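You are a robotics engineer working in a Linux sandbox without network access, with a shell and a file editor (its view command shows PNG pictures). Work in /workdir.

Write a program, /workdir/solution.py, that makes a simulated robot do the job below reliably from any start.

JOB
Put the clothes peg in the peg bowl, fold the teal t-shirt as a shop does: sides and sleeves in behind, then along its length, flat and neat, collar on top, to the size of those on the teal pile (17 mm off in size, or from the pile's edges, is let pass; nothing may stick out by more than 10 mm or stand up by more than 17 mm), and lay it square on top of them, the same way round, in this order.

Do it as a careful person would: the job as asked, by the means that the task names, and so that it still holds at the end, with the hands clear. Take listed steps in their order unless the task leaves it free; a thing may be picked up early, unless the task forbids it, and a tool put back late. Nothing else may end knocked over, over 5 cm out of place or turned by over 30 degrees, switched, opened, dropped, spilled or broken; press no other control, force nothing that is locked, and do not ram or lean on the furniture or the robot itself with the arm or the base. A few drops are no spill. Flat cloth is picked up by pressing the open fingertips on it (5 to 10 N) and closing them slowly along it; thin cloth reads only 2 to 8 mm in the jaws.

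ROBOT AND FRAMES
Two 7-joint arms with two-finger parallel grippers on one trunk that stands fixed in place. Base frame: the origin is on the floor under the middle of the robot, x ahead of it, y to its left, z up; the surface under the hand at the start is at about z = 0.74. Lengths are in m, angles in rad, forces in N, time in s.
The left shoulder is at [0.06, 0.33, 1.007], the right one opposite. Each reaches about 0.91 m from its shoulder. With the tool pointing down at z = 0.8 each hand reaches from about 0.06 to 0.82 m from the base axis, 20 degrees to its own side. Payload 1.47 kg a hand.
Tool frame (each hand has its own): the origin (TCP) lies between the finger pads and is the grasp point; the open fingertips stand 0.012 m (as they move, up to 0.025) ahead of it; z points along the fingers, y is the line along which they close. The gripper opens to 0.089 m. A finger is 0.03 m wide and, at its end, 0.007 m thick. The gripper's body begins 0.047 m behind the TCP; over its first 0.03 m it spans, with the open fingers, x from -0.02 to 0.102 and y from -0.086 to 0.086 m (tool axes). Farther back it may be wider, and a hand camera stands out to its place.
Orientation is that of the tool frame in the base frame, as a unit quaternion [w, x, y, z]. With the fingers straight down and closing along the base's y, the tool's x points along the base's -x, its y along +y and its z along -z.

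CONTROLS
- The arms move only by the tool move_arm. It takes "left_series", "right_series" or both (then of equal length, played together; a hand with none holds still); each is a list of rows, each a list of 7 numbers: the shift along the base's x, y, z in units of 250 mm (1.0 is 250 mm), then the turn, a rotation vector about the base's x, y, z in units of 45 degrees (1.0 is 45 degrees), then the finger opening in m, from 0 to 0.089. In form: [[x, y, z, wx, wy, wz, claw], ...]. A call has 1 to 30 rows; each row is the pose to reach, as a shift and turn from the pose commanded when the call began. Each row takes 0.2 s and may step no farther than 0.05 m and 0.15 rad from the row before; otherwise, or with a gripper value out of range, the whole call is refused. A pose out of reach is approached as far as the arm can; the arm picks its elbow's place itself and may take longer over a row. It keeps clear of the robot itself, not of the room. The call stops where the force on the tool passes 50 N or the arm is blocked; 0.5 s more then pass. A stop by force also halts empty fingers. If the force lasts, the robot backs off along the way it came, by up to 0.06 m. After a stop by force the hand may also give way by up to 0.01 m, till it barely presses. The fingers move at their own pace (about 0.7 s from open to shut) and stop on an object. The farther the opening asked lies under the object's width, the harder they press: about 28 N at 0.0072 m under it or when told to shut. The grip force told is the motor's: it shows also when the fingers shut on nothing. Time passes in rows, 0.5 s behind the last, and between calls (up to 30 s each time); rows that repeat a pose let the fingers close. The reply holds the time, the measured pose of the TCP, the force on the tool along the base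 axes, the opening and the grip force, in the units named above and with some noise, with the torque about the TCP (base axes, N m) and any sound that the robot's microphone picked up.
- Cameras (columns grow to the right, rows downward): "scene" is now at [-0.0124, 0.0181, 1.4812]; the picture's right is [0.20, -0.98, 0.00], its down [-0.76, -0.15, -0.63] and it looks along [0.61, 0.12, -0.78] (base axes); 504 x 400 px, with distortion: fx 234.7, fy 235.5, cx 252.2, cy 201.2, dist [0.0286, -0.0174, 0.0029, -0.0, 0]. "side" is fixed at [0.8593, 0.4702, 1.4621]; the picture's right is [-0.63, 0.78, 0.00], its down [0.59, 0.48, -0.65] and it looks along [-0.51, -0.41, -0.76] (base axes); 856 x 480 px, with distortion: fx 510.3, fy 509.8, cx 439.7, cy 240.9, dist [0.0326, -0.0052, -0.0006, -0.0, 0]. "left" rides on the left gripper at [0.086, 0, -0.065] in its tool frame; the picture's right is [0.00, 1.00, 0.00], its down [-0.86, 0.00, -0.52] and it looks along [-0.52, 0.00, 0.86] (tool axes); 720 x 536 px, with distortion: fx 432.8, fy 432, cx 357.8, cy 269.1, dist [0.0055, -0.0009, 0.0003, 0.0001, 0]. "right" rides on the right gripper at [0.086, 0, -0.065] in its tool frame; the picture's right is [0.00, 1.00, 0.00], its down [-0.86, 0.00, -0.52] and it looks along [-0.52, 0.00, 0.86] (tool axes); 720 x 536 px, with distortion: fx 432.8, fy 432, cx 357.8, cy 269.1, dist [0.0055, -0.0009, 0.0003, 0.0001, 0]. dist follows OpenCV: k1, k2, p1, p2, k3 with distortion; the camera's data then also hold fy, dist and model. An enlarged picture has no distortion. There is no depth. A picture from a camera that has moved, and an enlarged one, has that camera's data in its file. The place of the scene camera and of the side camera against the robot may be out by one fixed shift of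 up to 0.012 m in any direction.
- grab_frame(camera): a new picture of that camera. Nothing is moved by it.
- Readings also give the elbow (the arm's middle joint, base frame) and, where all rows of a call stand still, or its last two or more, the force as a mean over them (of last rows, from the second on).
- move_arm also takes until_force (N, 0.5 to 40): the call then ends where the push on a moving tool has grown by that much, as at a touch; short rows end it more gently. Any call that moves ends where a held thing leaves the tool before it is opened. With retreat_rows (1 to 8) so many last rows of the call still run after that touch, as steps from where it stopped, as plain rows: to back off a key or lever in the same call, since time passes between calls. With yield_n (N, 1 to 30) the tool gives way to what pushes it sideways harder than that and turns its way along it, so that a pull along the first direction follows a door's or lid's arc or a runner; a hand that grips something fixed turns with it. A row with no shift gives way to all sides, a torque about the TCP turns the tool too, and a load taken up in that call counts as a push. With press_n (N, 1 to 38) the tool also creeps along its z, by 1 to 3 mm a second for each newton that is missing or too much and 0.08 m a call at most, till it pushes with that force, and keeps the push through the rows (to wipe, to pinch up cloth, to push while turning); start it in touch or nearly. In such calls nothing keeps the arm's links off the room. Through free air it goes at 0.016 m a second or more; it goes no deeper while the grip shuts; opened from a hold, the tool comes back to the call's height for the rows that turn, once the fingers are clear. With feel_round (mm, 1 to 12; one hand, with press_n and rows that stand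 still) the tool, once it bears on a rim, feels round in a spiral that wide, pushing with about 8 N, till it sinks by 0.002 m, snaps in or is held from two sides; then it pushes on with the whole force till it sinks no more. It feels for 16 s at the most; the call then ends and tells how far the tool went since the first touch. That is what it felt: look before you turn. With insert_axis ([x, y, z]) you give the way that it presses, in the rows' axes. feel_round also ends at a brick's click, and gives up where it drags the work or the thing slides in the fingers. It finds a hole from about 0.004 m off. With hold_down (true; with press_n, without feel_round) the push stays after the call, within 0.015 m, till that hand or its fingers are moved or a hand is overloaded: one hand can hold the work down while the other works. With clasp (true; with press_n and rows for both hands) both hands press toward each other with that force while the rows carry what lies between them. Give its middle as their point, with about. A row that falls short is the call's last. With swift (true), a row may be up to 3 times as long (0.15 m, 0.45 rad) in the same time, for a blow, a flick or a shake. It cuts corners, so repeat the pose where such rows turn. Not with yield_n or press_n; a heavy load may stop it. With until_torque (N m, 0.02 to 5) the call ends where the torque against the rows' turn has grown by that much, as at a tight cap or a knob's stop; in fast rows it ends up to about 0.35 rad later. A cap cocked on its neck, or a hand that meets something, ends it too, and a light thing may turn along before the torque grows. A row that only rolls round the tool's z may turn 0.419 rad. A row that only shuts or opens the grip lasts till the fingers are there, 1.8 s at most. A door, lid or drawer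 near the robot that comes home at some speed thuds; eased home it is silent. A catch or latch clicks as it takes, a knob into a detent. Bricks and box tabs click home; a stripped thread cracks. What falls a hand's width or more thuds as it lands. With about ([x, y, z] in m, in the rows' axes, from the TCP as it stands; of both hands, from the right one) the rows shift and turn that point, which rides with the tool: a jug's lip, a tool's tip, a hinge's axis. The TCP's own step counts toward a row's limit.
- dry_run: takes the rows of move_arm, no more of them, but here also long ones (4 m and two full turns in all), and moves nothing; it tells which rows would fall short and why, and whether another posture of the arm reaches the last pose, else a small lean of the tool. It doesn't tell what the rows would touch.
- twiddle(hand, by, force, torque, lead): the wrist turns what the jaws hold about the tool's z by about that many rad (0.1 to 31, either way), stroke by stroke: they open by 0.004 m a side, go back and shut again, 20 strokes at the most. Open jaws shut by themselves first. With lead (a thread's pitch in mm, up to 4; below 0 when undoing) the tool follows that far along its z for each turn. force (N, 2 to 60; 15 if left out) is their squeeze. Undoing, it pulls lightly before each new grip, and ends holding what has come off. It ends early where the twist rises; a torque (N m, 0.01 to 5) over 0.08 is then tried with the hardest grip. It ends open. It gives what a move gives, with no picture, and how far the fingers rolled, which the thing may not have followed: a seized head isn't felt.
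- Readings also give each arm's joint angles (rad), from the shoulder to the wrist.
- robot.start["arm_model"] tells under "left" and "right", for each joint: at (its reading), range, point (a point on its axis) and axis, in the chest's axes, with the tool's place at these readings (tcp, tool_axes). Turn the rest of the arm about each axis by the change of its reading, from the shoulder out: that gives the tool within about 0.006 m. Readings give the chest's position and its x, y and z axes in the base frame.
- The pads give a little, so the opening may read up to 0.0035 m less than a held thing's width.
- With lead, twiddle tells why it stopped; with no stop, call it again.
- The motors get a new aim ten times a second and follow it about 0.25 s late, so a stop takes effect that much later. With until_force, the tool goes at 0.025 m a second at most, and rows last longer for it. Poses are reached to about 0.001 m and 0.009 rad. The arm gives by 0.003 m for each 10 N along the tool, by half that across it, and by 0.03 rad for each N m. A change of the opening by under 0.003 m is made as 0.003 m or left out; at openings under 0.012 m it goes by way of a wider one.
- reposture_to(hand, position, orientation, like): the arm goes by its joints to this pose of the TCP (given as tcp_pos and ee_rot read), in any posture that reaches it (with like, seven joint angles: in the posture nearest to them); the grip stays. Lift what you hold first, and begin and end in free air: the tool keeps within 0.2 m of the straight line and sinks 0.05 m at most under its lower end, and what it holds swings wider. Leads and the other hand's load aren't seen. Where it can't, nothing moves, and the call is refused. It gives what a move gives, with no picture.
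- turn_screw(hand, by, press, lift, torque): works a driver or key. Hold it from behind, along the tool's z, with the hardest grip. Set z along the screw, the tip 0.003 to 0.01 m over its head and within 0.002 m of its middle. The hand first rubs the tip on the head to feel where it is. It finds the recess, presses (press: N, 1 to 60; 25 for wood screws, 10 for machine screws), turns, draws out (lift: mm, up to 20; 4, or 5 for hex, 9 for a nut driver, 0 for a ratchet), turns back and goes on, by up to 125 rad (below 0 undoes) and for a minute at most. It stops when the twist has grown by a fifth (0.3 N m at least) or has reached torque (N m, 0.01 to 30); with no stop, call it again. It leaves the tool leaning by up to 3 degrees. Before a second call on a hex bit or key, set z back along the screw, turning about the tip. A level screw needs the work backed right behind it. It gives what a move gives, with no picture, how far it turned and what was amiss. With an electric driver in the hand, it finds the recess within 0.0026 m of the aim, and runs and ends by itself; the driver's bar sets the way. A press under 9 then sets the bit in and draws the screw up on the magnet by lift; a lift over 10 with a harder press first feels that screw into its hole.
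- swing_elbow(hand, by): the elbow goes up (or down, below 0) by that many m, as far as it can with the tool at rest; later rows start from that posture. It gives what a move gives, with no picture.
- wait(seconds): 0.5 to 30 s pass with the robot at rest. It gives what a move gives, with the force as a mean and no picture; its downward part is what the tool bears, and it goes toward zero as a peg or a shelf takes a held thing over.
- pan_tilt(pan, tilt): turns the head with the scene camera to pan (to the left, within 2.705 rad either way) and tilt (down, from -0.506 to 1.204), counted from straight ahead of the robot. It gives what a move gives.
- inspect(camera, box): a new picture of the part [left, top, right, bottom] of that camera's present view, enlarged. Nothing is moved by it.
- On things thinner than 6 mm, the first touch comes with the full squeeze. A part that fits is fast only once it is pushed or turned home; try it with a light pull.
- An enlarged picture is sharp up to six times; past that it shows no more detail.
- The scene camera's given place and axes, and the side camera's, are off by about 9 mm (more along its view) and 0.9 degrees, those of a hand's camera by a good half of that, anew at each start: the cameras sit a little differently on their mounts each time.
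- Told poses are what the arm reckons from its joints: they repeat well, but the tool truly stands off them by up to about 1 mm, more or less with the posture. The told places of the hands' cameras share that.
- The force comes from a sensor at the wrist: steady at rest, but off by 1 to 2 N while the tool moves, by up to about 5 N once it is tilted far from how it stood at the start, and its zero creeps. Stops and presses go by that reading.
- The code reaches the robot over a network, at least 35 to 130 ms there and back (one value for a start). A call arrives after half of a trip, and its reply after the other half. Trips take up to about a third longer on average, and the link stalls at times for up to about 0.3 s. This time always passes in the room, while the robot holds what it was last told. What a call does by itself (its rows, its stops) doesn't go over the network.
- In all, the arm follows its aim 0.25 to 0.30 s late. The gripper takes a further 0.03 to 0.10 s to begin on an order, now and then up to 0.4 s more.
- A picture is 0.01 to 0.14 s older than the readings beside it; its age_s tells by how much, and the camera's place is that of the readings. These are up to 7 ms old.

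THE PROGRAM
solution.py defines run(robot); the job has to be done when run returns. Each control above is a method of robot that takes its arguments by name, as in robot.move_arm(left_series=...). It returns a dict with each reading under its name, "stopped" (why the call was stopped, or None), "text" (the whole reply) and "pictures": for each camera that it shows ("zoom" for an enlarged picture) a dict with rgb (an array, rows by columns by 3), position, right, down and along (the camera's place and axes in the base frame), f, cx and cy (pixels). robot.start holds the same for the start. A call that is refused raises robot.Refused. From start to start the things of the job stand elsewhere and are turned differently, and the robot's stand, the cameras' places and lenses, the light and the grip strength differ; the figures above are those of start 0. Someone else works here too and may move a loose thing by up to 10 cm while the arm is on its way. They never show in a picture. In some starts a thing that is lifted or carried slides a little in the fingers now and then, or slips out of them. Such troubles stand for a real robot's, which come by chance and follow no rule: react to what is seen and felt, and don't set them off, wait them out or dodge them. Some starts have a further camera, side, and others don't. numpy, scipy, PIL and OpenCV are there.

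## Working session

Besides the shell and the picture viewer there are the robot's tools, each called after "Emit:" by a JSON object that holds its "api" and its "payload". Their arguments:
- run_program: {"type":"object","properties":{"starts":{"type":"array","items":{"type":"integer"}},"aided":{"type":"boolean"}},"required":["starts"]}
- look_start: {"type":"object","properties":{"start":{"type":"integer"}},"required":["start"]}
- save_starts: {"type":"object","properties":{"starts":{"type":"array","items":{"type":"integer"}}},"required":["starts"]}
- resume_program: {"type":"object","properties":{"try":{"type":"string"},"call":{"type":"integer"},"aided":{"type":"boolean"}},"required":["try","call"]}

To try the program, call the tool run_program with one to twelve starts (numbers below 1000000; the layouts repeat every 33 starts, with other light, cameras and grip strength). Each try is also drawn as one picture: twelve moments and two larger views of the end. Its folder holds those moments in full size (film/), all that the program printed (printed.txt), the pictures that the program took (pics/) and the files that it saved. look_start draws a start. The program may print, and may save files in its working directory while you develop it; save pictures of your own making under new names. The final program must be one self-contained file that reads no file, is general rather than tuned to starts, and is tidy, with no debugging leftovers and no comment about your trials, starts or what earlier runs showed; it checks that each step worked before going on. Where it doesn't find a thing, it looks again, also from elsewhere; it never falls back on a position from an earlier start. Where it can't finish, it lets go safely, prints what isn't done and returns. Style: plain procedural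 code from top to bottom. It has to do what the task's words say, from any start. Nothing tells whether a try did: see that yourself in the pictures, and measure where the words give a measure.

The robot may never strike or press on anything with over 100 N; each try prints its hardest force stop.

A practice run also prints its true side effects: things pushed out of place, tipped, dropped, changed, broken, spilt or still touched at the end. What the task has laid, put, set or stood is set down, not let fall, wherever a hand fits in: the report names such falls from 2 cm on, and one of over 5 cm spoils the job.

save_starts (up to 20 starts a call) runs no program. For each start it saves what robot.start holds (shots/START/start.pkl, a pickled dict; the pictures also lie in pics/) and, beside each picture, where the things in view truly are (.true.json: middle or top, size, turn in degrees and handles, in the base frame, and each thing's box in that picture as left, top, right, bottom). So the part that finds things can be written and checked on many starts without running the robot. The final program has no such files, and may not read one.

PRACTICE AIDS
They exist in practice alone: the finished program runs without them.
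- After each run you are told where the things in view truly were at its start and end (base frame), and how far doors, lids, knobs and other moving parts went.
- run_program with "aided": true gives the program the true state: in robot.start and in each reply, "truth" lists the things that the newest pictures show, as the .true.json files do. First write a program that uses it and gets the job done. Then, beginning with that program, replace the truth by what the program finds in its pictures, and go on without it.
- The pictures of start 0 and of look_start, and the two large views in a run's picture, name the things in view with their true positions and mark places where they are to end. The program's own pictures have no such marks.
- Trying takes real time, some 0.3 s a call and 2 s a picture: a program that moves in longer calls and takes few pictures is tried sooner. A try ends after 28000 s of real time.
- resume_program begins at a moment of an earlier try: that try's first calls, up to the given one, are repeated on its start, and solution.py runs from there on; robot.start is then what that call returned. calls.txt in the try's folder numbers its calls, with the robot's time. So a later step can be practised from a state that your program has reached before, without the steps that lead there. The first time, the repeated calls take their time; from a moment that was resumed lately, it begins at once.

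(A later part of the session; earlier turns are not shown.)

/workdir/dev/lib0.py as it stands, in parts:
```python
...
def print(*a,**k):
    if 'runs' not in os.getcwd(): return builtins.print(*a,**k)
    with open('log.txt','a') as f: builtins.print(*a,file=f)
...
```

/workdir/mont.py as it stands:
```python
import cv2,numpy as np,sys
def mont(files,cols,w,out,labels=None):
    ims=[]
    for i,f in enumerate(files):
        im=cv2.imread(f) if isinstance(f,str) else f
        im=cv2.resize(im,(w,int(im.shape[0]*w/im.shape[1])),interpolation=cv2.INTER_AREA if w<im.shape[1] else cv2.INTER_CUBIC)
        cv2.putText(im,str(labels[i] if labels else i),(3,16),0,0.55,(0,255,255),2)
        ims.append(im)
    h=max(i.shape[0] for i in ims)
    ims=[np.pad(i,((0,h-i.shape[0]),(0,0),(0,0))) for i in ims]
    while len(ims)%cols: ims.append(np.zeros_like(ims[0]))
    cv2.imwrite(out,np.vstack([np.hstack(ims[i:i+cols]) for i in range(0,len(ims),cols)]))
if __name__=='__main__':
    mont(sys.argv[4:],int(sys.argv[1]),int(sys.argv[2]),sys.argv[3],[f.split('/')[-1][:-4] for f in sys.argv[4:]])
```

```bash
cd /workdir && cat src/f_unfold.py dev/dbg.py dev/x7.py dev/b.sh sees.py off.py dev/x2.py dev/x5.py dev/x6.py
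```

```text
# ---------------------------------------------------------------- spreading the shirt

def lift_by_tip(attempt):
    """Take the heap by a tip: first by the one farthest from the pile, on later attempts by others."""
    middle = rough_shirt()
    hand = nearer_hand(middle)
    hand = "left" if distance("left", middle) < 0.75 else hand
    shirt = see_shirt(hand, middle, None, 0.42, 0.012)
    if shirt is None:
        raise Slipped
    tip = extreme(shirt.outline, heading_of(shirt.points.mean(0) - ME.pile.frame[:2]) + 100 * attempt)
    pinch_tip(hand, tip, inward_at(shirt, tip), 0.022, 0.015)
    move({hand: [pose(tip_of(hand) + 0.1 * UP), reaching(hand, shirt.points.mean(0), 0.35)]})
    need_hold(hand)
    return hand


def take_far_tip(holder):
    """Trail the hanging shirt along the table and take the end that comes last; gives the length between the hands."""
    hand = other(holder)
    lane = best_place(oblong(-0.04, 0.45, 0.07, 0.02), [(hand, 0, 0, 0.6), (holder, 0, 0, 0.75), (holder, 0.5, 0, 0.7)],
                      90 * SIDE[holder] + np.arange(-60, 61, 15))
    move({holder: [reaching(holder, tip_of(holder), 0.56), reaching(holder, to_world(lane, [-0.04, 0]), 0.56)]})
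    move({holder: [reaching(holder, to_world(lane, [along, 0]), height)
                   for along, height in ((0, 0.49), (0.1, 0.40), (0.3, 0.21), (0.49, 0.05))]}, step=0.035)
    need_hold(holder)
    shirt = see_shirt(hand, to_world(lane, [0.05, 0]), None, 0.36, whole=False)
    if shirt is None:
        raise Slipped
    outline = shirt.outline[np.abs(to_frame(lane, shirt.outline)[:, 1]) < 0.2]
    reach = length(outline - tip_of(holder)[:2])
    tip = outline[reach > reach.max() - 0.002].mean(0)
    pinch_tip(hand, tip, inward_at(shirt, tip, 0.03))
    need_hold(hand)
    return length(tip_of(hand) - tip_of(holder))


def lay_between(span, holder):
    """Hang the shirt from both hands and lay it down, so that a corner of the hem comes to lie free."""
    corner = (0.28, -SIDE[holder] * (span / 2 - 0.11))
    reaches = [(hand, along, SIDE[hand] * span / 2, easy) for hand in HANDS for along, easy in ((0, 0.7), (0.32, 0.8))]
    place = best_place(oblong(0, 0.3, span / 2, 0.02), reaches + [(holder, *corner, 0.62)], np.arange(-70, 71, 10))
    move({hand: [reaching(hand, tip_of(hand), 0.15, turn_of(hand)), reaching(hand, tip_of(hand), 0.36)] for hand in HANDS})
    move(pair_ways(place, span - 0.01, [(0.33, 0.36, 0)]))
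    need_hold(*HANDS)
    move(pair_ways(place, span - 0.01, [(0.31, 0.29, 0), (0.22, 0.2, 5), (0.1, 0.09, 15), (0, 0.015, 20)]), step=0.035)
    need_hold(*HANDS)
    return place


def take_second_corner(place, hand):
    """Let go with one hand and take the hem's other corner: the one a hem's length from the corner still held."""
    let_go({hand: place[2] + 135 * SIDE[hand]})
    held = tip_of(other(hand))[:2]
    shirt = see_shirt(hand, to_world(place, [0.16, 0]), None, whole=False)
    if shirt is None:
        raise Slipped
    tip = extreme(shirt.outline[length(shirt.outline - held) < 0.37], place[2] - 15 * SIDE[other(hand)])
    pinch_tip(hand, tip, inward_at(shirt, tip))
    need_hold(*HANDS)


def flat_place():
    sleeves = [(along, side * across, 0.0) for side in (1, -1) for along, across in ((0.3, 0.245), (0.23, 0.19), (0.38, 0.21))]
    reaches = [(hand, along, SIDE[hand] * 0.145, easy) for hand in HANDS for along, easy in ((0, 0.70), (0.46, 0.84))]
    return best_place(oblong(0, 0.44, 0.16, 0.018) + sleeves, reaches, np.arange(-40, 41, 5))


def pull_taut(frame, span, turns, path):
    """Draw the hands apart till the hem between them pulls; gives the span at which it just does."""
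    def pull():
        return (force_on("right") - force_on("left"))[:2] @ toward(frame[2] + 90)

    slack = [pull()]
    while span < 0.31:
        span += 0.01
        move(pair_ways(frame, span, path, turns))
        if pull() > np.median(slack) + 1.3:
            return span - 0.004
        slack.append(pull())
    return span


def lay_flat(place, turns=None, drag=0.0):
    """Hang the shirt by the corners of its hem and lay it down toward the robot."""
    span = 0.25
    hang = [(0.3, 0.5, 20)]
    move({hand: [reaching(hand, tip_of(hand), 0.2, turn_of(hand))] for hand in HANDS})
    move(pair_ways(place, span, [(0.15, 0.4, 10)] + hang, turns))
    need_hold(*HANDS)
    span = pull_taut(place, span, turns, hang)
    hung(place)
    move(pair_ways(place, span, [(0.46 + drag, 0.5, 30)], turns), step=0.03)
    command("wait", seconds=0.6)
    move(pair_ways(place, span, [(0.44 + drag, 0.45, 30), (0.36 + drag / 2, 0.37, 30), (0.22, 0.21, 30), (0.10, 0.08, 35),
                                 (0.04, 0.025, 35), (0, 0.008, 35)], turns), step=0.035)
    need_hold(*HANDS)
    let_go({hand: place[2] + 140 * SIDE[hand] for hand in HANDS})
    return span


# ---- DEV
import os, re, builtins, time, pickle
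RUN = int(re.findall(r'runs/(\d+)_', os.getcwd())[0]) if 'runs/' in os.getcwd() else 0
START = int(re.findall(r'start(\d+)', os.getcwd())[0]) if 'start' in os.getcwd() else 0
T0 = time.time(); TR = {}
def log(*a):
    if 'runs' not in os.getcwd(): return builtins.print(*a)
    with open('log.txt', 'a') as f: builtins.print(*[np.round(x, 3).tolist() if isinstance(x, np.ndarray) else (round(x, 4) if isinstance(x, float) else x) for x in a], file=f)
def say(tag='', hs=HANDS):
    r = ME.now
    ex = [l[:170] for l in r['text'].split('\n') if not l.startswith(('time', 'left_', 'right_', 'chest', 'head', 'taken')) and 'joints allow' not in l]
    log(f"[{time.time()-T0:.0f}s sim {r['time']:.1f}] {tag}", ' | '.join(f"{h[0]} {np.round(tip_of(h),3).tolist()} F{np.round(force_on(h),1).tolist()} w{jaws(h)}" for h in hs), ex or '')
def picture(camera):
    r = ME.robot.grab_frame(camera=camera)
    for t in r.get('truth') or []: TR[t['name'] + ('' if t['name'] != 'folded teal t-shirt' or t['centre'][2] > 0.76 else ' low')] = t
    return remounted(camera, r['pictures'][camera], ME.mount.get(camera, np.zeros(6)))
def tshirt(tag=''):
    t = TR.get('teal t-shirt')
    if t: log('   T', tag, t['own_corners'], t['neck'], t['lies_open'], t['top_z'])
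    return t
_command = command
def command(name, **a):
    try: r = _command(name, **a)
    except ME.robot.Refused as e:
        log('REFUSED', name, str(e)[:300]); raise
    if name in ('move_arm', 'reposture_to') and ('out of reach' in r['text'] or (r['stopped'] and 'until_force' not in a)): say('!! ' + name)
    return r
def save(): pickle.dump(dict(table=ME.table,pile=ME.pile,bowl=ME.bowl,mount=ME.mount,wood=ME.wood),open('lay.pkl','wb'))
def mark(tag):
    log(f'MARK {tag} t={ME.now["time"]:.1f} real={time.time()-T0:.0f}', *(f"{h[0]}{np.round(tip_of(h),3).tolist()} w{jaws(h)}" for h in HANDS)); tshirt()
def keep(tag,chart=None):
    pass
_see=see_shirt
NSEE=[0]
def see_shirt(hand,near,*a,**k):
    global LASTV
    c=_see(hand,near,*a,**k); NSEE[0]+=1
    if c is not None:
        m=(c.points.max(0)+c.points.min(0))/2; r=max(0.2,np.ptp(c.points,axis=0).max()/2+0.04); px=420; res=2*r/px; s=-np.arange(-r,r,res)[:px]
        X,Y=np.meshgrid(m[0]+s,m[1]+s,indexing='ij'); uv=project(LASTV,np.stack([X,Y,np.full_like(X,0.744)],-1)).astype(np.float32)
        im=cv2.remap(LASTV.rgb[...,::-1].copy(),uv,None,cv2.INTER_CUBIC); im=(255*(im/255.)**(1/1.3)).astype(np.uint8)
        f=lambda p:(int(round((m[1]+r-p[1])/res)),int(round((m[0]+r-p[0])/res)))
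        for p in c.outline[::6]: im[min(max(f(p)[1],0),px-1),min(max(f(p)[0],0),px-1)]=(0,255,255)
        for x in np.arange(np.ceil((m[0]-r)/.1)*.1,m[0]+r,.1):
            cv2.putText(im,f'{x:.1f}',(0,f((x,0))[1]+4),0,0.4,(0,0,160),1)
            for y in np.arange(np.ceil((m[1]-r)/.1)*.1,m[1]+r,.1): cv2.circle(im,f((x,y)),1,(0,0,255),-1)
        for y in np.arange(np.ceil((m[1]-r)/.1)*.1,m[1]+r,.1): cv2.putText(im,f'{y:.1f}',(f((0,y))[0]-10,px-4),0,0.4,(0,0,160),1)
        t=TR.get('teal t-shirt')
        if t:
            for k,p in enumerate(t['own_corners']+[t['neck']]): cv2.putText(im,'ABbaN'[k],f(p),0,0.45,(255,255,255),1); cv2.circle(im,f(p),1,(255,255,255),-1)
        SEE[:]=[im,f,f'see{NSEE[0]:02d}.jpg']; cv2.imwrite(SEE[2],im)
    return c
SEE=[]
_look=look
def look(*a,**k):
    global LASTV
    LASTV=_look(*a,**k); return LASTV
_pinch=pinch
def pinch(hand,edge,inward,*a,**k):
    ok=_pinch(hand,edge,inward,*a,**k); log('  pinch',hand[0],np.round(edge,3),round(inward),'->',np.round(tip_of(hand),3),'F',force_on(hand)[2],'w',jaws(hand))
    if SEE: im,f,n=SEE; cv2.arrowedLine(im,f(edge-0.02*toward(inward)),f(edge),(0,200,0) if ok else (0,0,255),1,tipLength=0.4); cv2.imwrite(n,im)
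    return ok
def hung(place):
    v=picture('scene'); tshirt('hung')
    uv=project(v,np.array([at(to_world(place,[0.3,a]),z) for a in(-.27,.27) for z in(0,0.5)])); H,W=v.rgb.shape[:2]
    b=[int(max(0,uv[:,0].min())),int(max(0,uv[:,1].min())),int(min(W,uv[:,0].max())),int(min(H,uv[:,1].max()))]
    NSEE[0]+=1; cv2.imwrite(f'see{NSEE[0]:02d}.jpg',cv2.resize(v.rgb[...,::-1],(420,333)))
def run(robot):
    begin(robot); survey(); stow_peg(); save(); mark('peg')
    try:
        holder=lift_by_tip(0); mark('tip')
        span=take_far_tip(holder); mark(f'far {span:.3f}')
        place=lay_between(span,holder); mark(f'diag {place}')
        take_second_corner(place,holder); mark('B')
        place=flat_place(); span=lay_flat(place); mark(f'laid {place} {span}')
        park('right'); see_shirt('left',to_world(place,[0.22,0]),place[2]); mark('end')
    except Slipped: mark('SLIPPED')
#!/bin/bash
# b.sh exp.py : src/*.py + dbg + experiment -> solution.py
cd /workdir; cat src/*.py dev/dbg.py "$@" > solution.py; python3 -m py_compile solution.py
"""sees.py run px cols [pattern] [starts] : montage of the see*.jpg of a batch"""
import sys,glob,re
from mont import mont
run,px,cols=sys.argv[1],int(sys.argv[2]),int(sys.argv[3]); sel=sys.argv[4] if len(sys.argv)>4 else ':'
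fs=[]
for r in run.split(','):
  for d in sorted(glob.glob(f'runs/{r}_start*'),key=lambda d:int(d.split('start')[1])):
    if len(sys.argv)>5 and d.split('start')[1] not in sys.argv[5].split(','): continue
    a=sorted(glob.glob(d+'/see*.jpg'))
    fs+=eval(f'a[{sel}]') if ':' in sel else [a[int(i)] for i in sel.split(',') if -len(a)<=int(i)<len(a)]
mont(fs,cols,px,'v/a.png',[f.split('start')[1].replace('/see',':')[:-4] for f in fs])
"""offline helpers: from off import *"""
import glob,json,sys,pickle,os
for _f in sorted(glob.glob('/workdir/src/*.py')): exec(compile(open(_f).read(),_f,'exec'))
from mont import mont
def load(f,err=None):
    p=json.load(open(f[:-4]+'.json')); p={k:(np.array(v) if isinstance(v,list) else v) for k,v in p.items()}
    p['rgb']=cv2.imread(f)[...,::-1].copy()
    return remounted(f[:-4].split('_')[-1],p,np.zeros(6) if err is None else np.array(err))
def rect(view,c,r,px=500,h=0.0,gain=1.3,grid=0.05):
    res=2*r/px; s=-np.arange(-r,r,res)[:px]
    X,Y=np.meshgrid(c[0]+s,c[1]+s,indexing='ij')
    uv=project(view,np.stack([X,Y,np.full_like(X,0.74+h)],-1)).astype(np.float32)
    im=cv2.remap(view.rgb[...,::-1].copy(),uv,None,cv2.INTER_CUBIC); im=(255*(im/255.)**(1/gain)).astype(np.uint8)
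    f=lambda p:(int(round((c[1]+r-p[1])/res)),int(round((c[0]+r-p[0])/res)))
    if grid:
        for x in np.arange(np.ceil((c[0]-r)/grid)*grid,c[0]+r,grid):
            cv2.putText(im,f'{x:.2f}',(0,f((x,0))[1]+4),0,0.35,(0,0,160),1)
            for y in np.arange(np.ceil((c[1]-r)/grid)*grid,c[1]+r,grid): cv2.circle(im,f((x,y)),1,(0,0,255),-1)
        for y in np.arange(np.ceil((c[1]-r)/grid)*grid,c[1]+r,grid): cv2.putText(im,f'{y:.2f}'.replace('0.','.'),(f((0,y))[0]-10,px-4),0,0.35,(0,0,160),1)
    return im,f
def poly(im,f,pts,col=(0,255,255),closed_=True): cv2.polylines(im,[np.array([f(p) for p in pts],np.int32)],closed_,col,1,cv2.LINE_AA)
def dbox(im,f,b,col=(0,255,255)): poly(im,f,to_world(b.frame,np.array([[1,1],[1,-1],[-1,-1],[-1,1]])*b.size/2),col)
def true_of(s):
    th={}
    for f in glob.glob(f'/workdir/shots/{s%33}/pics/*.true.json')+glob.glob(f'/workdir/shots/{s%33+33}/pics/*.true.json'):
        for t in json.load(open(f))['things']: th[t['name']+(' low' if t['name'].startswith('folded') and t['centre'][2]<0.76 else '')]=t
    return th
def m58():
    ME.mount={'left':np.array([.0029,.0016,0,*np.radians([-.29,-.06,-.2])]),'right':np.array([-.0061,.0014,0,*np.radians([.43,-.13,.4])])}
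def zoom(cam,c,r,h=0.0):
    v=TR.get('v'+cam) if cam=='side' else None
    if v is None: v=TR['v'+cam]=picture(cam)
    uv=project(v,np.array([[c[0]+a,c[1]+b,TABLE_Z+h] for a in(-r,r) for b in(-r,r)])); H,W=v.rgb.shape[:2]
    ME.robot.inspect(camera=cam,box=[int(max(0,uv[:,0].min())),int(max(0,uv[:,1].min())),int(min(W,uv[:,0].max())),int(min(H,uv[:,1].max()))])
def stretch(limit=0.05,df=2.0):
    u=tip_of('left')-tip_of('right'); u/=length(u); f0=(force_on('left')-force_on('right'))@u
    for i in range(int(limit/0.008)):
        move({'left':[pose(tip_of('left')+0.008*u)]}); say('str')
        if (force_on('left')-force_on('right'))@u<f0-df: break
    return length(tip_of('left')-tip_of('right'))
def outline_now(hand, near, yaw=None, height=0.48):
    v=look(hand,near,yaw,height); return cloth_outline(v,np.array(near))[0]
def fold_in(hand, edge, goal, inward, bite=0.02, land=0.018, tilt=35, rise=0.7, short=0.017, **kw):
    ok=pinch(hand,edge,inward,bite=bite,**kw); say('pinch',[hand])
    start=tip_of(hand)[:2]; turn=turn_of(hand); way=heading_of(goal-edge)
    end=goal-short*toward(way)
    R=length(end-start)/2; pts=[]
    for a in (30,60,90,120,150,180):
        s=(1-np.cos(np.radians(a)))/2; s=0.5*s+0.5*a/180
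        tip=at(start+(end-start)*s, rise*R*np.sin(np.radians(a))+land*a/180)
        pts.append(pose(tip,leaned(hand,tip,swing(way,-tilt*a/180)*turn)))
    move({hand:pts},step=0.03)
    t=tip_of(hand); back=-turn_of(hand).apply(UP); f=np.append(toward(way),0); turn=turn_of(hand); top=t+0.05*back+0.02*f+0.06*UP
    move({hand:[pose(t+0.008*UP+0.005*f,claw=0.026),pose(t+0.008*UP+0.01*f),pose(t+0.04*back+0.015*f,leaned(hand,t+0.04*back+0.015*f,turn)),pose(top,leaned(hand,top,turn))]},step=0.03)
    return ok
def draw_flap(h,edge,inward,by):
    log(pinch(h,edge,inward+180,bite=0.018,press=1.5,height=0.003)); say('flap',[h]); t=tip_of(h); f=np.append(toward(inward),0)
    move({h:[pose(t+0.15*by*f+0.02*UP),pose(t+0.6*by*f+0.03*UP),pose(t+by*f+0.012*UP)]},step=0.02)
    move({h:[pose(claw=0.026),pose(t+(by+0.005)*f+0.08*UP)]})
def pair(F,half,T,pts,step=0.03,**kw):
    ways={h:[] for h in HANDS}
    for u,z,tilt in pts:
        for h in HANDS:
            p=at(to_world(F,[u,SIDE[h]*half]),z); ways[h].append(pose(p,leaned(h,p,swing(F[2],tilt)*T[h])))
    return move(ways,step=step,**kw)
def release(way,claw=0.035):
    f=np.append(toward(way),0); W={}
    for h in HANDS:
        t=tip_of(h); T=turn_of(h); b=-T.apply(UP)
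        W[h]=[pose(p,leaned(h,p,T),claw) for p in (t+0.004*f+0.004*UP,t+0.008*f+0.008*UP,t+0.015*f+0.04*b,t+0.015*f+0.04*b+0.07*UP)]
    move(W,step=0.025)
def slide(h,c,yaw,d,dyaw,press,claw=0.085):
    T=down(yaw); travel(h,at(c,0.15),T); move({h:[pose(at(c,0.05),T,claw)]})
    move({h:[pose(at(c,-0.01))]},step=0.01,until_force=press); say('touch',[h]); z=tip_of(h)[2]-TABLE_Z
    move({h:[pose(at(c+d,z),down(yaw+dyaw))]},step=0.012); say('slid',[h])
    move({h:[pose(at(c+d,0.08))]})
def run(robot):
    begin(robot); m58(); V=RUN-45; h='left'; c=np.array([0.52,0.133])
    slide(h,c,0,np.array([0,0.06]),0,2.5); look(h,c+[0,0.04],0,0.38); tshirt(); c=c+[0,0.06]
    slide(h,c,90,np.array([0.05,0]),0,2.5); look(h,c+[0.03,0],0,0.38); tshirt(); c=c+[0.05,0]
    slide(h,c,45,np.array([0,0]),-90,2.5); look(h,c,0,0.38); tshirt(); zoom('side',c,0.17)
```

Emit:
{"api": "run_program", "payload": {"starts": [0,3,4,10,13,17], "aided": true}}

```text
start 0: the program ran to its end; ended at 156 s after 89 calls; force stops 0; side effects: none; picture: runs/046_start0/film.png
truly, at the start (base frame, m): clothes peg middle [0.443, 0.144, 0.746], turned 89.0 degrees; peg bowl middle [0.478, -0.068, 0.763], turned 86.0 degrees; teal t-shirt middle [0.709, 0.25, 0.766], its own corners (two of the hem, then the upper outer ends) [[0.725, 0.241, 0.741], [0.7, 0.303, 0.741], [0.684, 0.342, 0.745], [0.763, 0.167, 0.741]], the middle of its top edge [0.726, 0.364, 0.741], 24% lying open; folded teal t-shirt middle [0.713, -0.104, 0.771], turned -70.0 degrees; folded teal t-shirt middle [0.721, -0.095, 0.75], turned -72.0 degrees
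truly, at the end (base frame, m): clothes peg middle [0.476, -0.066, 0.752], turned 137.0 degrees; peg bowl middle [0.478, -0.068, 0.763], turned 86.0 degrees; teal t-shirt middle [0.662, 0.277, 0.748], its own corners (two of the hem, then the upper outer ends) [[0.434, 0.214, 0.745], [0.474, 0.445, 0.751], [0.791, 0.413, 0.754], [0.738, 0.068, 0.746]], the middle of its top edge [0.858, 0.268, 0.745], 76% lying open

start 3: the program ran to its end; ended at 106 s after 63 calls; force stops 0; side effects: smock is still touched; picture: runs/046_start3/film.png
truly, at the start (base frame, m): clothes peg middle [0.325, 0.102, 0.746], turned 24.0 degrees; peg bowl middle [0.348, -0.108, 0.763], turned -179.0 degrees; teal t-shirt middle [0.579, 0.292, 0.766], its own corners (two of the hem, then the upper outer ends) [[0.598, 0.294, 0.741], [0.544, 0.332, 0.741], [0.509, 0.356, 0.745], [0.669, 0.252, 0.741]], the middle of its top edge [0.532, 0.397, 0.741], 24% lying open; folded teal t-shirt middle [0.565, 0.041, 0.771], turned -74.0 degrees; folded teal t-shirt middle [0.574, 0.053, 0.75], turned -77.0 degrees
truly, at the end (base frame, m): clothes peg middle [0.348, -0.109, 0.752], turned 37.0 degrees; peg bowl middle [0.348, -0.108, 0.763], turned -179.0 degrees; teal t-shirt middle [0.367, 0.487, 0.757], its own corners (two of the hem, then the upper outer ends) [[0.393, 0.327, 0.745], [0.331, 0.307, 0.743], [0.27, 0.46, 0.764], [0.471, 0.53, 0.741]], the middle of its top edge [0.341, 0.65, 0.789], 44% lying open; folded teal t-shirt middle [0.574, 0.053, 0.75], turned -77.0 degrees; folded teal t-shirt middle [0.565, 0.041, 0.771], turned -74.0 degrees

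start 4: the program ran to its end; ended at 171 s after 94 calls; force stops 0; side effects: none; picture: runs/046_start4/film.png
truly, at the start (base frame, m): clothes peg middle [0.471, 0.173, 0.746], turned -159.0 degrees; peg bowl middle [0.399, -0.182, 0.763], turned -86.0 degrees; teal t-shirt middle [0.593, 0.288, 0.766], its own corners (two of the hem, then the upper outer ends) [[0.611, 0.282, 0.741], [0.574, 0.338, 0.741], [0.551, 0.373, 0.745], [0.662, 0.217, 0.741]], the middle of its top edge [0.587, 0.402, 0.741], 24% lying open; folded teal t-shirt middle [0.628, -0.036, 0.771], turned -83.0 degrees; folded teal t-shirt middle [0.64, -0.027, 0.75], turned -86.0 degrees
truly, at the end (base frame, m): clothes peg middle [0.396, -0.179, 0.752], turned 124.0 degrees; peg bowl middle [0.399, -0.182, 0.763], turned -86.0 degrees; teal t-shirt middle [0.585, 0.354, 0.747], its own corners (two of the hem, then the upper outer ends) [[0.374, 0.283, 0.755], [0.48, 0.511, 0.775], [0.733, 0.496, 0.741], [0.651, 0.144, 0.749]], the middle of its top edge [0.781, 0.311, 0.742], 77% lying open

start 10: the program ran to its end; ended at 159 s after 93 calls; force stops 0; side effects: none; picture: runs/046_start10/film.png
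truly, at the start (base frame, m): clothes peg middle [0.441, 0.096, 0.746], turned 53.0 degrees; peg bowl middle [0.409, -0.155, 0.763], turned -12.0 degrees; teal t-shirt middle [0.669, 0.21, 0.766], its own corners (two of the hem, then the upper outer ends) [[0.684, 0.198, 0.741], [0.671, 0.263, 0.741], [0.662, 0.304, 0.745], [0.708, 0.119, 0.741]], the middle of its top edge [0.707, 0.318, 0.741], 24% lying open; folded teal t-shirt middle [0.662, -0.105, 0.771], turned -72.0 degrees; folded teal t-shirt middle [0.671, -0.095, 0.75], turned -74.0 degrees
truly, at the end (base frame, m): clothes peg middle [0.409, -0.155, 0.752], turned 27.0 degrees; peg bowl middle [0.409, -0.155, 0.763], turned -12.0 degrees; teal t-shirt middle [0.624, 0.299, 0.746], its own corners (two of the hem, then the upper outer ends) [[0.386, 0.24, 0.742], [0.578, 0.057, 0.753], [0.86, 0.208, 0.747], [0.52, 0.508, 0.75]], the middle of its top edge [0.759, 0.444, 0.763], 87% lying open

start 13: the program ran to its end; ended at 163 s after 93 calls; force stops 0; side effects: none; picture: runs/046_start13/film.png
truly, at the start (base frame, m): clothes peg middle [0.406, 0.039, 0.746], turned -83.0 degrees; peg bowl middle [0.34, -0.184, 0.763], turned 71.0 degrees; teal t-shirt middle [0.569, 0.187, 0.766], its own corners (two of the hem, then the upper outer ends) [[0.584, 0.176, 0.741], [0.566, 0.24, 0.741], [0.554, 0.281, 0.745], [0.614, 0.099, 0.741]], the middle of its top edge [0.598, 0.298, 0.741], 23% lying open; folded teal t-shirt middle [0.595, -0.239, 0.771], turned -79.0 degrees; folded teal t-shirt middle [0.606, -0.226, 0.75], turned -82.0 degrees
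truly, at the end (base frame, m): clothes peg middle [0.34, -0.185, 0.752], turned -61.0 degrees; peg bowl middle [0.34, -0.184, 0.763], turned 71.0 degrees; teal t-shirt middle [0.549, 0.233, 0.746], its own corners (two of the hem, then the upper outer ends) [[0.306, 0.13, 0.742], [0.552, -0.022, 0.742], [0.802, 0.199, 0.749], [0.415, 0.434, 0.747]], the middle of its top edge [0.631, 0.396, 0.742], 87% lying open

start 17: the program crashed; ended at 88 s after 60 calls; force stops 0; side effects: none; picture: runs/046_start17/film.png
truly, at the start (base frame, m): clothes peg middle [0.338, 0.175, 0.746], turned -139.0 degrees; peg bowl middle [0.344, -0.081, 0.763], turned -94.0 degrees; teal t-shirt middle [0.571, 0.261, 0.766], its own corners (two of the hem, then the upper outer ends) [[0.587, 0.251, 0.741], [0.565, 0.314, 0.741], [0.551, 0.354, 0.745], [0.62, 0.175, 0.741]], the middle of its top edge [0.594, 0.373, 0.741], 23% lying open; folded teal t-shirt middle [0.625, -0.022, 0.771], turned -103.0 degrees; folded teal t-shirt middle [0.634, -0.023, 0.75], turned -106.0 degrees
truly, at the end (base frame, m): clothes peg middle [0.34, -0.083, 0.752], turned -139.0 degrees; peg bowl middle [0.344, -0.081, 0.763], turned -94.0 degrees; teal t-shirt middle [0.571, 0.261, 0.766], its own corners (two of the hem, then the upper outer ends) [[0.587, 0.251, 0.741], [0.565, 0.314, 0.741], [0.551, 0.354, 0.745], [0.62, 0.175, 0.741]], the middle of its top edge [0.594, 0.373, 0.741], 23% lying open; tool pack middle [0.41, -0.875, 0.752], turned -2.0 degrees
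Traceback (most recent call last):
  File "solution.py", line 1007, in run
    begin(robot); survey(); stow_peg(); save(); mark('peg')
                            ~~~~~~~~^^
  File "solution.py", line 830, in stow_peg
    if spot_bowl(hand):
       ~~~~~~~~~^^^^^^
  File "solution.py", line 768, in spot_bowl
    raise Unfinished("the bowl was not found")
<run_path>.Unfinished: the bowl was not found
```

```bash
cd /workdir; for s in 0 3 4 10 13 17; do echo == $s; cat runs/046_start$s/log.txt | cut -c1-230; done; python3 sees.py 046 330 5 : 0,3,4,10,13
```

```text
== 0
MARK peg t=64.8 real=57 l[0.436, -0.028, 0.999] w0.089 r[0.221, -0.6, 1.01] w0.089
   T  [[0.725, 0.241, 0.741], [0.7, 0.303, 0.741], [0.684, 0.342, 0.745], [0.763, 0.167, 0.741]] [0.726, 0.364, 0.741] 0.24 0.813
  pinch l [0.692, 0.375] -64 -> [0.701, 0.36, 0.746] F 6.0 w 0.0032
MARK tip t=80.2 real=99 l[0.703, 0.248, 1.085] w0.0029 r[0.221, -0.6, 1.01] w0.089
   T  [[0.725, 0.241, 0.741], [0.7, 0.303, 0.741], [0.684, 0.342, 0.745], [0.763, 0.167, 0.741]] [0.726, 0.364, 0.741] 0.24 0.813
  pinch r [0.556, 0.109] 119 -> [0.55, 0.123, 0.743] F 5.0 w 0.0029
MARK far 0.431 t=100.3 real=192 l[0.51, 0.55, 0.79] w0.0029 r[0.55, 0.123, 0.743] w0.0029
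   T  [[0.523, 0.128, 0.745], [0.51, 0.182, 0.744], [0.488, 0.399, 0.741], [0.593, 0.332, 0.742]] [0.522, 0.559, 0.776] 0.4 0.794
MARK diag [0.43 0.31 0.  ] t=109.2 real=226 l[0.429, 0.521, 0.754] w0.0029 r[0.43, 0.1, 0.753] w0.0029
   T  [[0.523, 0.128, 0.745], [0.51, 0.182, 0.744], [0.488, 0.399, 0.741], [0.593, 0.332, 0.742]] [0.522, 0.559, 0.776] 0.4 0.794
  pinch l [0.686, 0.239] -178 -> [0.672, 0.238, 0.743] F 3.8 w 0.0029
MARK B t=122.9 real=279 l[0.672, 0.238, 0.743] w0.0029 r[0.43, 0.1, 0.753] w0.0029
   T  [[0.454, 0.1, 0.742], [0.663, 0.202, 0.743], [0.632, 0.518, 0.748], [0.638, 0.358, 0.747]] [0.457, 0.535, 0.75] 0.54 0.776
   T hung [[0.733, 0.123, 1.241], [0.795, 0.363, 1.255], [0.795, 0.367, 0.894], [0.785, 0.106, 0.902]] [0.774, 0.272, 0.825] 0.15 1.256
MARK laid [  0.46   0.32 -15.  ] 0.29600000000000004 t=150.2 real=372 l[0.468, 0.481, 0.851] w0.0294 r[0.386, 0.176, 0.851] w0.0294
   T  [[0.733, 0.123, 1.241], [0.795, 0.363, 1.255], [0.795, 0.367, 0.894], [0.785, 0.106, 0.902]] [0.774, 0.272, 0.825] 0.15 1.256
MARK end t=156.0 real=378 l[0.646, 0.27, 1.12] w0.089 r[0.221, -0.6, 1.01] w0.0294
   T  [[0.434, 0.214, 0.745], [0.474, 0.445, 0.751], [0.791, 0.413, 0.754], [0.738, 0.068, 0.746]] [0.858, 0.268, 0.745] 0.76 0.769
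== 3
MARK peg t=69.1 real=60 l[0.22, 0.6, 1.01] w0.0889 r[0.302, -0.144, 0.999] w0.0889
   T  [[0.598, 0.294, 0.741], [0.544, 0.332, 0.741], [0.509, 0.356, 0.745], [0.669, 0.252, 0.741]] [0.532, 0.397, 0.741] 0.24 0.813
  pinch l [0.558, 0.401] -93 -> [0.558, 0.382, 0.747] F 3.6 w 0.0039
MARK tip t=85.6 real=101 l[0.573, 0.291, 1.087] w0.0039 r[0.22, -0.6, 1.01] w0.0889
   T  [[0.598, 0.294, 0.741], [0.544, 0.332, 0.741], [0.509, 0.356, 0.745], [0.669, 0.252, 0.741]] [0.532, 0.397, 0.741] 0.24 0.813
  pinch r [0.398, 0.253] 94 -> [0.397, 0.27, 0.743] F 5.4 w 0.0
MARK SLIPPED t=106.3 real=185 l[0.36, 0.67, 0.79] w0.0035 r[0.397, 0.27, 0.743] w0.0
   T  [[0.392, 0.328, 0.745], [0.33, 0.307, 0.744], [0.27, 0.46, 0.764], [0.471, 0.53, 0.741]] [0.341, 0.65, 0.789] 0.44 0.807
== 4
MARK peg t=76.7 real=69 l[0.367, -0.134, 0.999] w0.0887 r[0.22, -0.6, 1.01] w0.0887
   T  [[0.611, 0.282, 0.741], [0.574, 0.338, 0.741], [0.551, 0.373, 0.745], [0.662, 0.217, 0.741]] [0.587, 0.402, 0.741] 0.24 0.813
  pinch l [0.551, 0.407] -52 -> [0.565, 0.393, 0.746] F 5.9 w 0.0035
MARK tip t=94.2 real=118 l[0.587, 0.287, 1.087] w0.0032 r[0.22, -0.6, 1.01] w0.0887
   T  [[0.611, 0.282, 0.741], [0.574, 0.338, 0.741], [0.551, 0.373, 0.745], [0.662, 0.217, 0.741]] [0.587, 0.402, 0.741] 0.24 0.813
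  pinch r [0.419, 0.042] 109 -> [0.415, 0.057, 0.745] F 6.1 w 0.0032
MARK far 0.407 t=114.7 real=224 l[0.41, 0.461, 0.791] w0.0032 r[0.415, 0.057, 0.745] w0.0032
   T  [[0.398, 0.049, 0.742], [0.424, 0.111, 0.745], [0.4, 0.331, 0.745], [0.475, 0.266, 0.741]] [0.437, 0.471, 0.782] 0.35 0.798
MARK diag [0.35 0.31 0.  ] t=125.7 real=268 l[0.351, 0.509, 0.754] w0.0032 r[0.352, 0.111, 0.754] w0.0029
   T  [[0.398, 0.049, 0.742], [0.424, 0.111, 0.745], [0.4, 0.331, 0.745], [0.475, 0.266, 0.741]] [0.437, 0.471, 0.782] 0.35 0.798
  pinch l [0.612, 0.238] 172 -> [0.598, 0.24, 0.744] F 4.3 w 0.0023
MARK B t=139.8 real=319 l[0.598, 0.24, 0.744] w0.0023 r[0.352, 0.111, 0.754] w0.0029
   T  [[0.369, 0.098, 0.742], [0.592, 0.214, 0.744], [0.516, 0.526, 0.741], [0.556, 0.358, 0.741]] [0.378, 0.526, 0.753] 0.51 0.778
   T hung [[0.635, 0.18, 1.239], [0.737, 0.439, 1.252], [0.726, 0.422, 0.894], [0.671, 0.18, 0.906]] [0.686, 0.321, 0.828] 0.13 1.258
[407s sim 164.4] !! move_arm l [0.435, 0.556, 0.755] F[0.0, 0.5, 3.8] w0.0304 | r [0.333, 0.269, 0.756] F[-0.7, 0.1, 1.6] w0.0299 ['stops so far: 1', 'stopped in row 3 (left hand): the arm was blocked (arm near the other arm); the
MARK laid [  0.39   0.41 -20.  ] 0.29600000000000004 t=164.4 real=407 l[0.435, 0.556, 0.755] w0.0304 r[0.333, 0.269, 0.756] w0.0299
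   T  [[0.635, 0.18, 1.239], [0.737, 0.439, 1.252], [0.726, 0.422, 0.894], [0.671, 0.18, 0.906]] [0.686, 0.321, 0.828] 0.13 1.258
MARK end t=171.3 real=428 l[0.571, 0.344, 1.12] w0.0887 r[0.221, -0.6, 1.01] w0.0299
   T  [[0.374, 0.283, 0.755], [0.48, 0.511, 0.775], [0.733, 0.496, 0.741], [0.651, 0.144, 0.749]] [0.781, 0.311, 0.742] 0.77 0.782
== 10
MARK peg t=68.2 real=57 l[0.22, 0.6, 1.01] w0.0887 r[0.358, -0.181, 0.999] w0.0887
   T  [[0.684, 0.198, 0.741], [0.671, 0.263, 0.741], [0.662, 0.304, 0.745], [0.708, 0.119, 0.741]] [0.707, 0.318, 0.741] 0.24 0.813
  pinch l [0.673, 0.333] -73 -> [0.68, 0.316, 0.748] F 4.9 w 0.0047
MARK tip t=85.0 real=105 l[0.663, 0.207, 1.085] w0.0035 r[0.22, -0.6, 1.01] w0.0887
   T  [[0.684, 0.198, 0.741], [0.671, 0.263, 0.741], [0.662, 0.304, 0.745], [0.708, 0.119, 0.741]] [0.707, 0.318, 0.741] 0.24 0.813
  pinch r [0.539, 0.1] 108 -> [0.536, 0.116, 0.743] F 5.0 w 0.0027
MARK far 0.422 t=105.0 real=198 l[0.469, 0.53, 0.79] w0.0035 r[0.536, 0.116, 0.743] w0.0027
   T  [[0.545, 0.111, 0.749], [0.505, 0.16, 0.744], [0.459, 0.393, 0.741], [0.541, 0.334, 0.742]] [0.488, 0.542, 0.779] 0.44 0.795
MARK diag [0.39 0.3  0.  ] t=115.0 real=237 l[0.39, 0.506, 0.756] w0.0035 r[0.389, 0.094, 0.755] w0.0027
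   T  [[0.545, 0.111, 0.749], [0.505, 0.16, 0.744], [0.459, 0.393, 0.741], [0.541, 0.334, 0.742]] [0.488, 0.542, 0.779] 0.44 0.795
  pinch l [0.601, 0.339] 174 -> [0.586, 0.34, 0.744] F 4.0 w 0.0027
MARK B t=127.9 real=292 l[0.586, 0.34, 0.744] w0.0027 r[0.389, 0.094, 0.755] w0.0027
   T  [[0.395, 0.103, 0.757], [0.612, 0.193, 0.746], [0.591, 0.504, 0.748], [0.602, 0.346, 0.743]] [0.424, 0.522, 0.752] 0.51 0.781
   T hung [[0.661, 0.107, 1.248], [0.636, 0.05, 0.97], [0.754, 0.284, 0.79], [0.792, 0.384, 1.24]] [0.84, 0.4, 1.008] 0.15 1.262
[381s sim 151.2] !! move_arm l [0.489, 0.534, 0.797] F[0.0, 0.0, 0.5] w0.03 | r [0.35, 0.237, 0.8] F[-0.4, -0.3, 2.0] w0.0295 ['stops so far: 1', 'stopped in row 7 (left hand): the arm was blocked (arm near the other arm); the com
MARK laid [  0.45   0.37 -25.  ] 0.31000000000000005 t=151.2 real=381 l[0.489, 0.534, 0.797] w0.03 r[0.35, 0.237, 0.8] w0.0295
   T  [[0.661, 0.107, 1.248], [0.636, 0.05, 0.97], [0.754, 0.284, 0.79], [0.792, 0.384, 1.24]] [0.84, 0.4, 1.008] 0.15 1.262
MARK end t=159.1 real=389 l[0.446, 0.152, 1.119] w0.0887 r[0.22, -0.6, 1.01] w0.0295
   T  [[0.386, 0.24, 0.742], [0.578, 0.057, 0.753], [0.86, 0.208, 0.747], [0.52, 0.508, 0.75]] [0.759, 0.444, 0.763] 0.87 0.772
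== 13
MARK peg t=67.3 real=56 l[0.311, -0.134, 0.999] w0.0889 r[0.22, -0.6, 1.01] w0.0889
   T  [[0.584, 0.176, 0.741], [0.566, 0.24, 0.741], [0.554, 0.281, 0.745], [0.614, 0.099, 0.741]] [0.598, 0.298, 0.741] 0.23 0.813
  pinch l [0.562, 0.314] -68 -> [0.571, 0.297, 0.745] F 5.3 w 0.0034
MARK tip t=85.0 real=104 l[0.563, 0.188, 1.087] w0.003 r[0.22, -0.6, 1.01] w0.0889
   T  [[0.584, 0.176, 0.741], [0.566, 0.24, 0.741], [0.554, 0.281, 0.745], [0.614, 0.099, 0.741]] [0.598, 0.298, 0.741] 0.23 0.813
  pinch r [0.468, -0.003] 98 -> [0.467, 0.012, 0.743] F 5.1 w 0.003
MARK far 0.438 t=104.7 real=190 l[0.527, 0.443, 0.79] w0.003 r[0.467, 0.012, 0.743] w0.003
   T  [[0.466, 0.003, 0.749], [0.453, 0.06, 0.745], [0.496, 0.333, 0.745], [0.483, 0.247, 0.741]] [0.548, 0.442, 0.778] 0.4 0.801
MARK diag [  0.34   0.37 -10.  ] t=114.2 real=244 l[0.377, 0.581, 0.756] w0.003 r[0.304, 0.159, 0.755] w0.0019
   T  [[0.466, 0.003, 0.749], [0.453, 0.06, 0.745], [0.496, 0.333, 0.745], [0.483, 0.247, 0.741]] [0.548, 0.442, 0.778] 0.4 0.801
  pinch l [0.568, 0.392] -171 -> [0.553, 0.39, 0.745] F 3.6 w 0.0027
MARK B t=128.4 real=315 l[0.553, 0.39, 0.745] w0.0027 r[0.303, 0.159, 0.755] w0.0019
   T  [[0.302, 0.159, 0.755], [0.572, 0.226, 0.743], [0.57, 0.576, 0.747], [0.568, 0.4, 0.748]] [0.406, 0.584, 0.757] 0.58 0.773
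   T hung [[0.588, 0.032, 1.24], [0.573, -0.029, 0.945], [0.658, 0.243, 0.773], [0.689, 0.324, 1.24]] [0.7, 0.361, 0.998] 0.15 1.25
MARK laid [  0.36   0.28 -20.  ] 0.31000000000000005 t=155.4 real=436 l[0.384, 0.447, 0.851] w0.03 r[0.271, 0.137, 0.851] w0.0296
   T  [[0.588, 0.032, 1.24], [0.573, -0.029, 0.945], [0.658, 0.243, 0.773], [0.689, 0.324, 1.24]] [0.7, 0.361, 0.998] 0.15 1.25
MARK end t=163.2 real=444 l[0.524, 0.426, 1.12] w0.0885 r[0.22, -0.6, 1.01] w0.0296
   T  [[0.306, 0.13, 0.742], [0.552, -0.022, 0.742], [0.802, 0.199, 0.749], [0.415, 0.434, 0.747]] [0.631, 0.396, 0.742] 0.87 0.771
== 17cat: runs/046_start17/log.txt: No such file or directory
```

View /workdir/v/a.png

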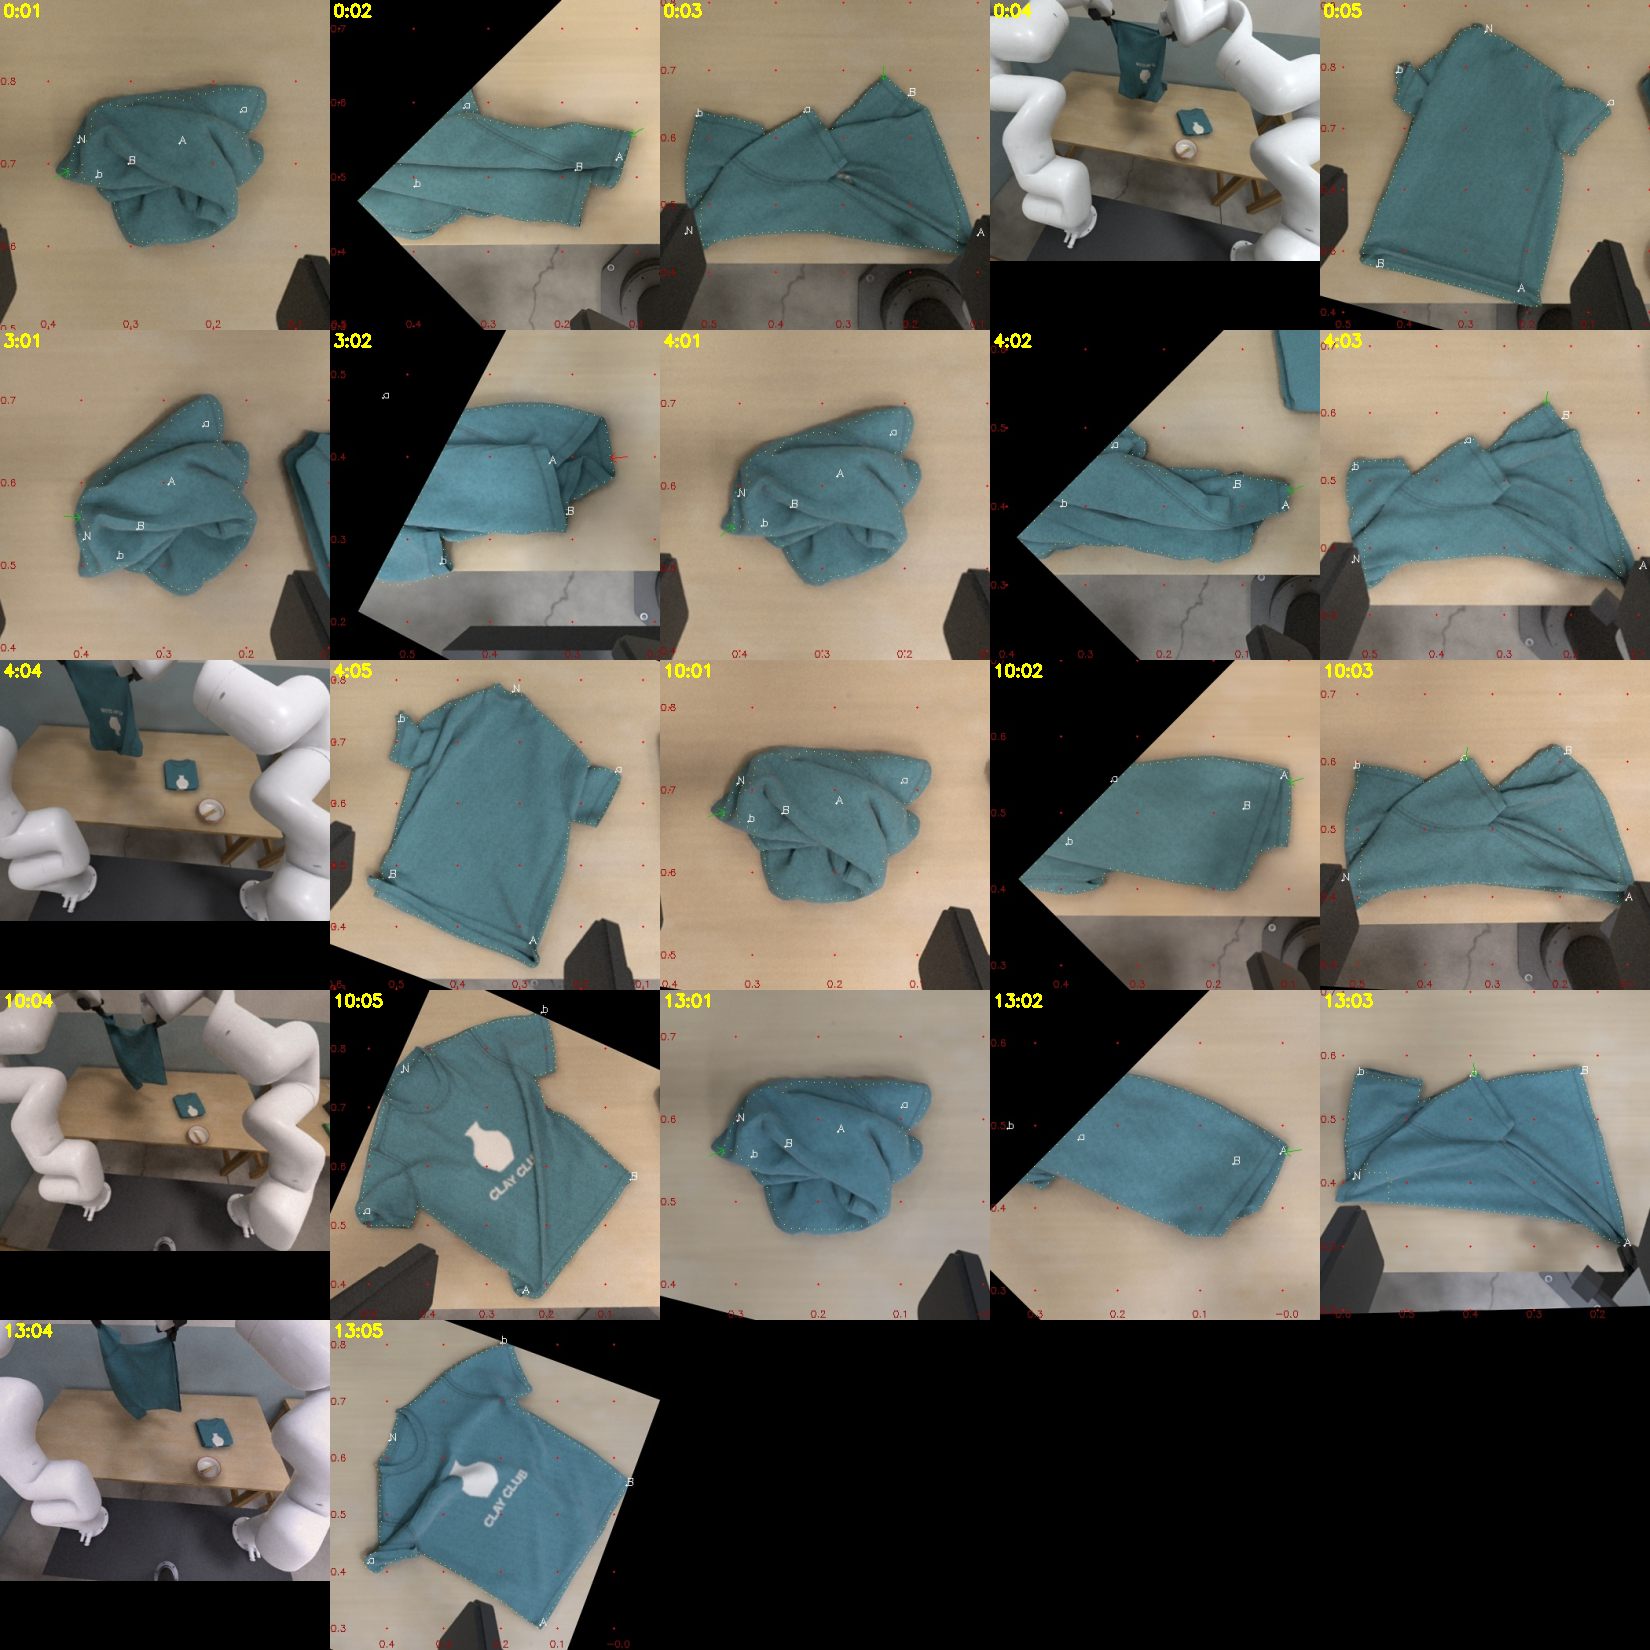

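```bash
cd /workdir && ls runs/046_start17/pics/*.png | tail -12; tail -22 runs/046_start17/calls.txt | cut -c1-150; python3 - <<'E'
from off import *
fs=sorted(glob.glob('runs/046_start17/pics/*_left.png')+glob.glob('runs/046_start17/pics/*_right.png'))
print(fs[-6:])
mont(fs[-6:],3,450,'v/a.png',[f[-14:] for f in fs[-6:]])
E
```

```text
runs/046_start17/pics/033_right.png
runs/046_start17/pics/035_right.png
runs/046_start17/pics/037_scene.png
runs/046_start17/pics/039_right.png
runs/046_start17/pics/042_right.png
runs/046_start17/pics/049_right.png
runs/046_start17/pics/058_right.png
runs/046_start17/pics/061_scene.png
runs/046_start17/pics/063_right.png
runs/046_start17/pics/067_scene.png
runs/046_start17/pics/069_right.png
runs/046_start17/pics/073_scene.png
39 62.3 s move_arm
40 62.4 s grab_frame
41 63.6 s move_arm
42 66.4 s move_arm
43 67.4 s move_arm
44 68.6 s move_arm
45 70.7 s reposture_to
46 72.1 s move_arm
47 72.2 s grab_frame
48 74.6 s reposture_to
49 75.7 s pan_tilt
50 75.7 s grab_frame
51 78.3 s reposture_to
52 78.3 s grab_frame
53 80.7 s reposture_to
54 81.8 s pan_tilt
55 81.8 s grab_frame
56 84.4 s reposture_to
57 84.5 s grab_frame
58 86.8 s reposture_to
59 87.9 s pan_tilt
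60 87.9 s grab_frame
['runs/046_start17/pics/039_right.png', 'runs/046_start17/pics/042_right.png', 'runs/046_start17/pics/049_right.png', 'runs/046_start17/pics/058_right.png', 'runs/046_start17/pics/063_right.png', 'runs/046_start17/pics/069_right.png']
```

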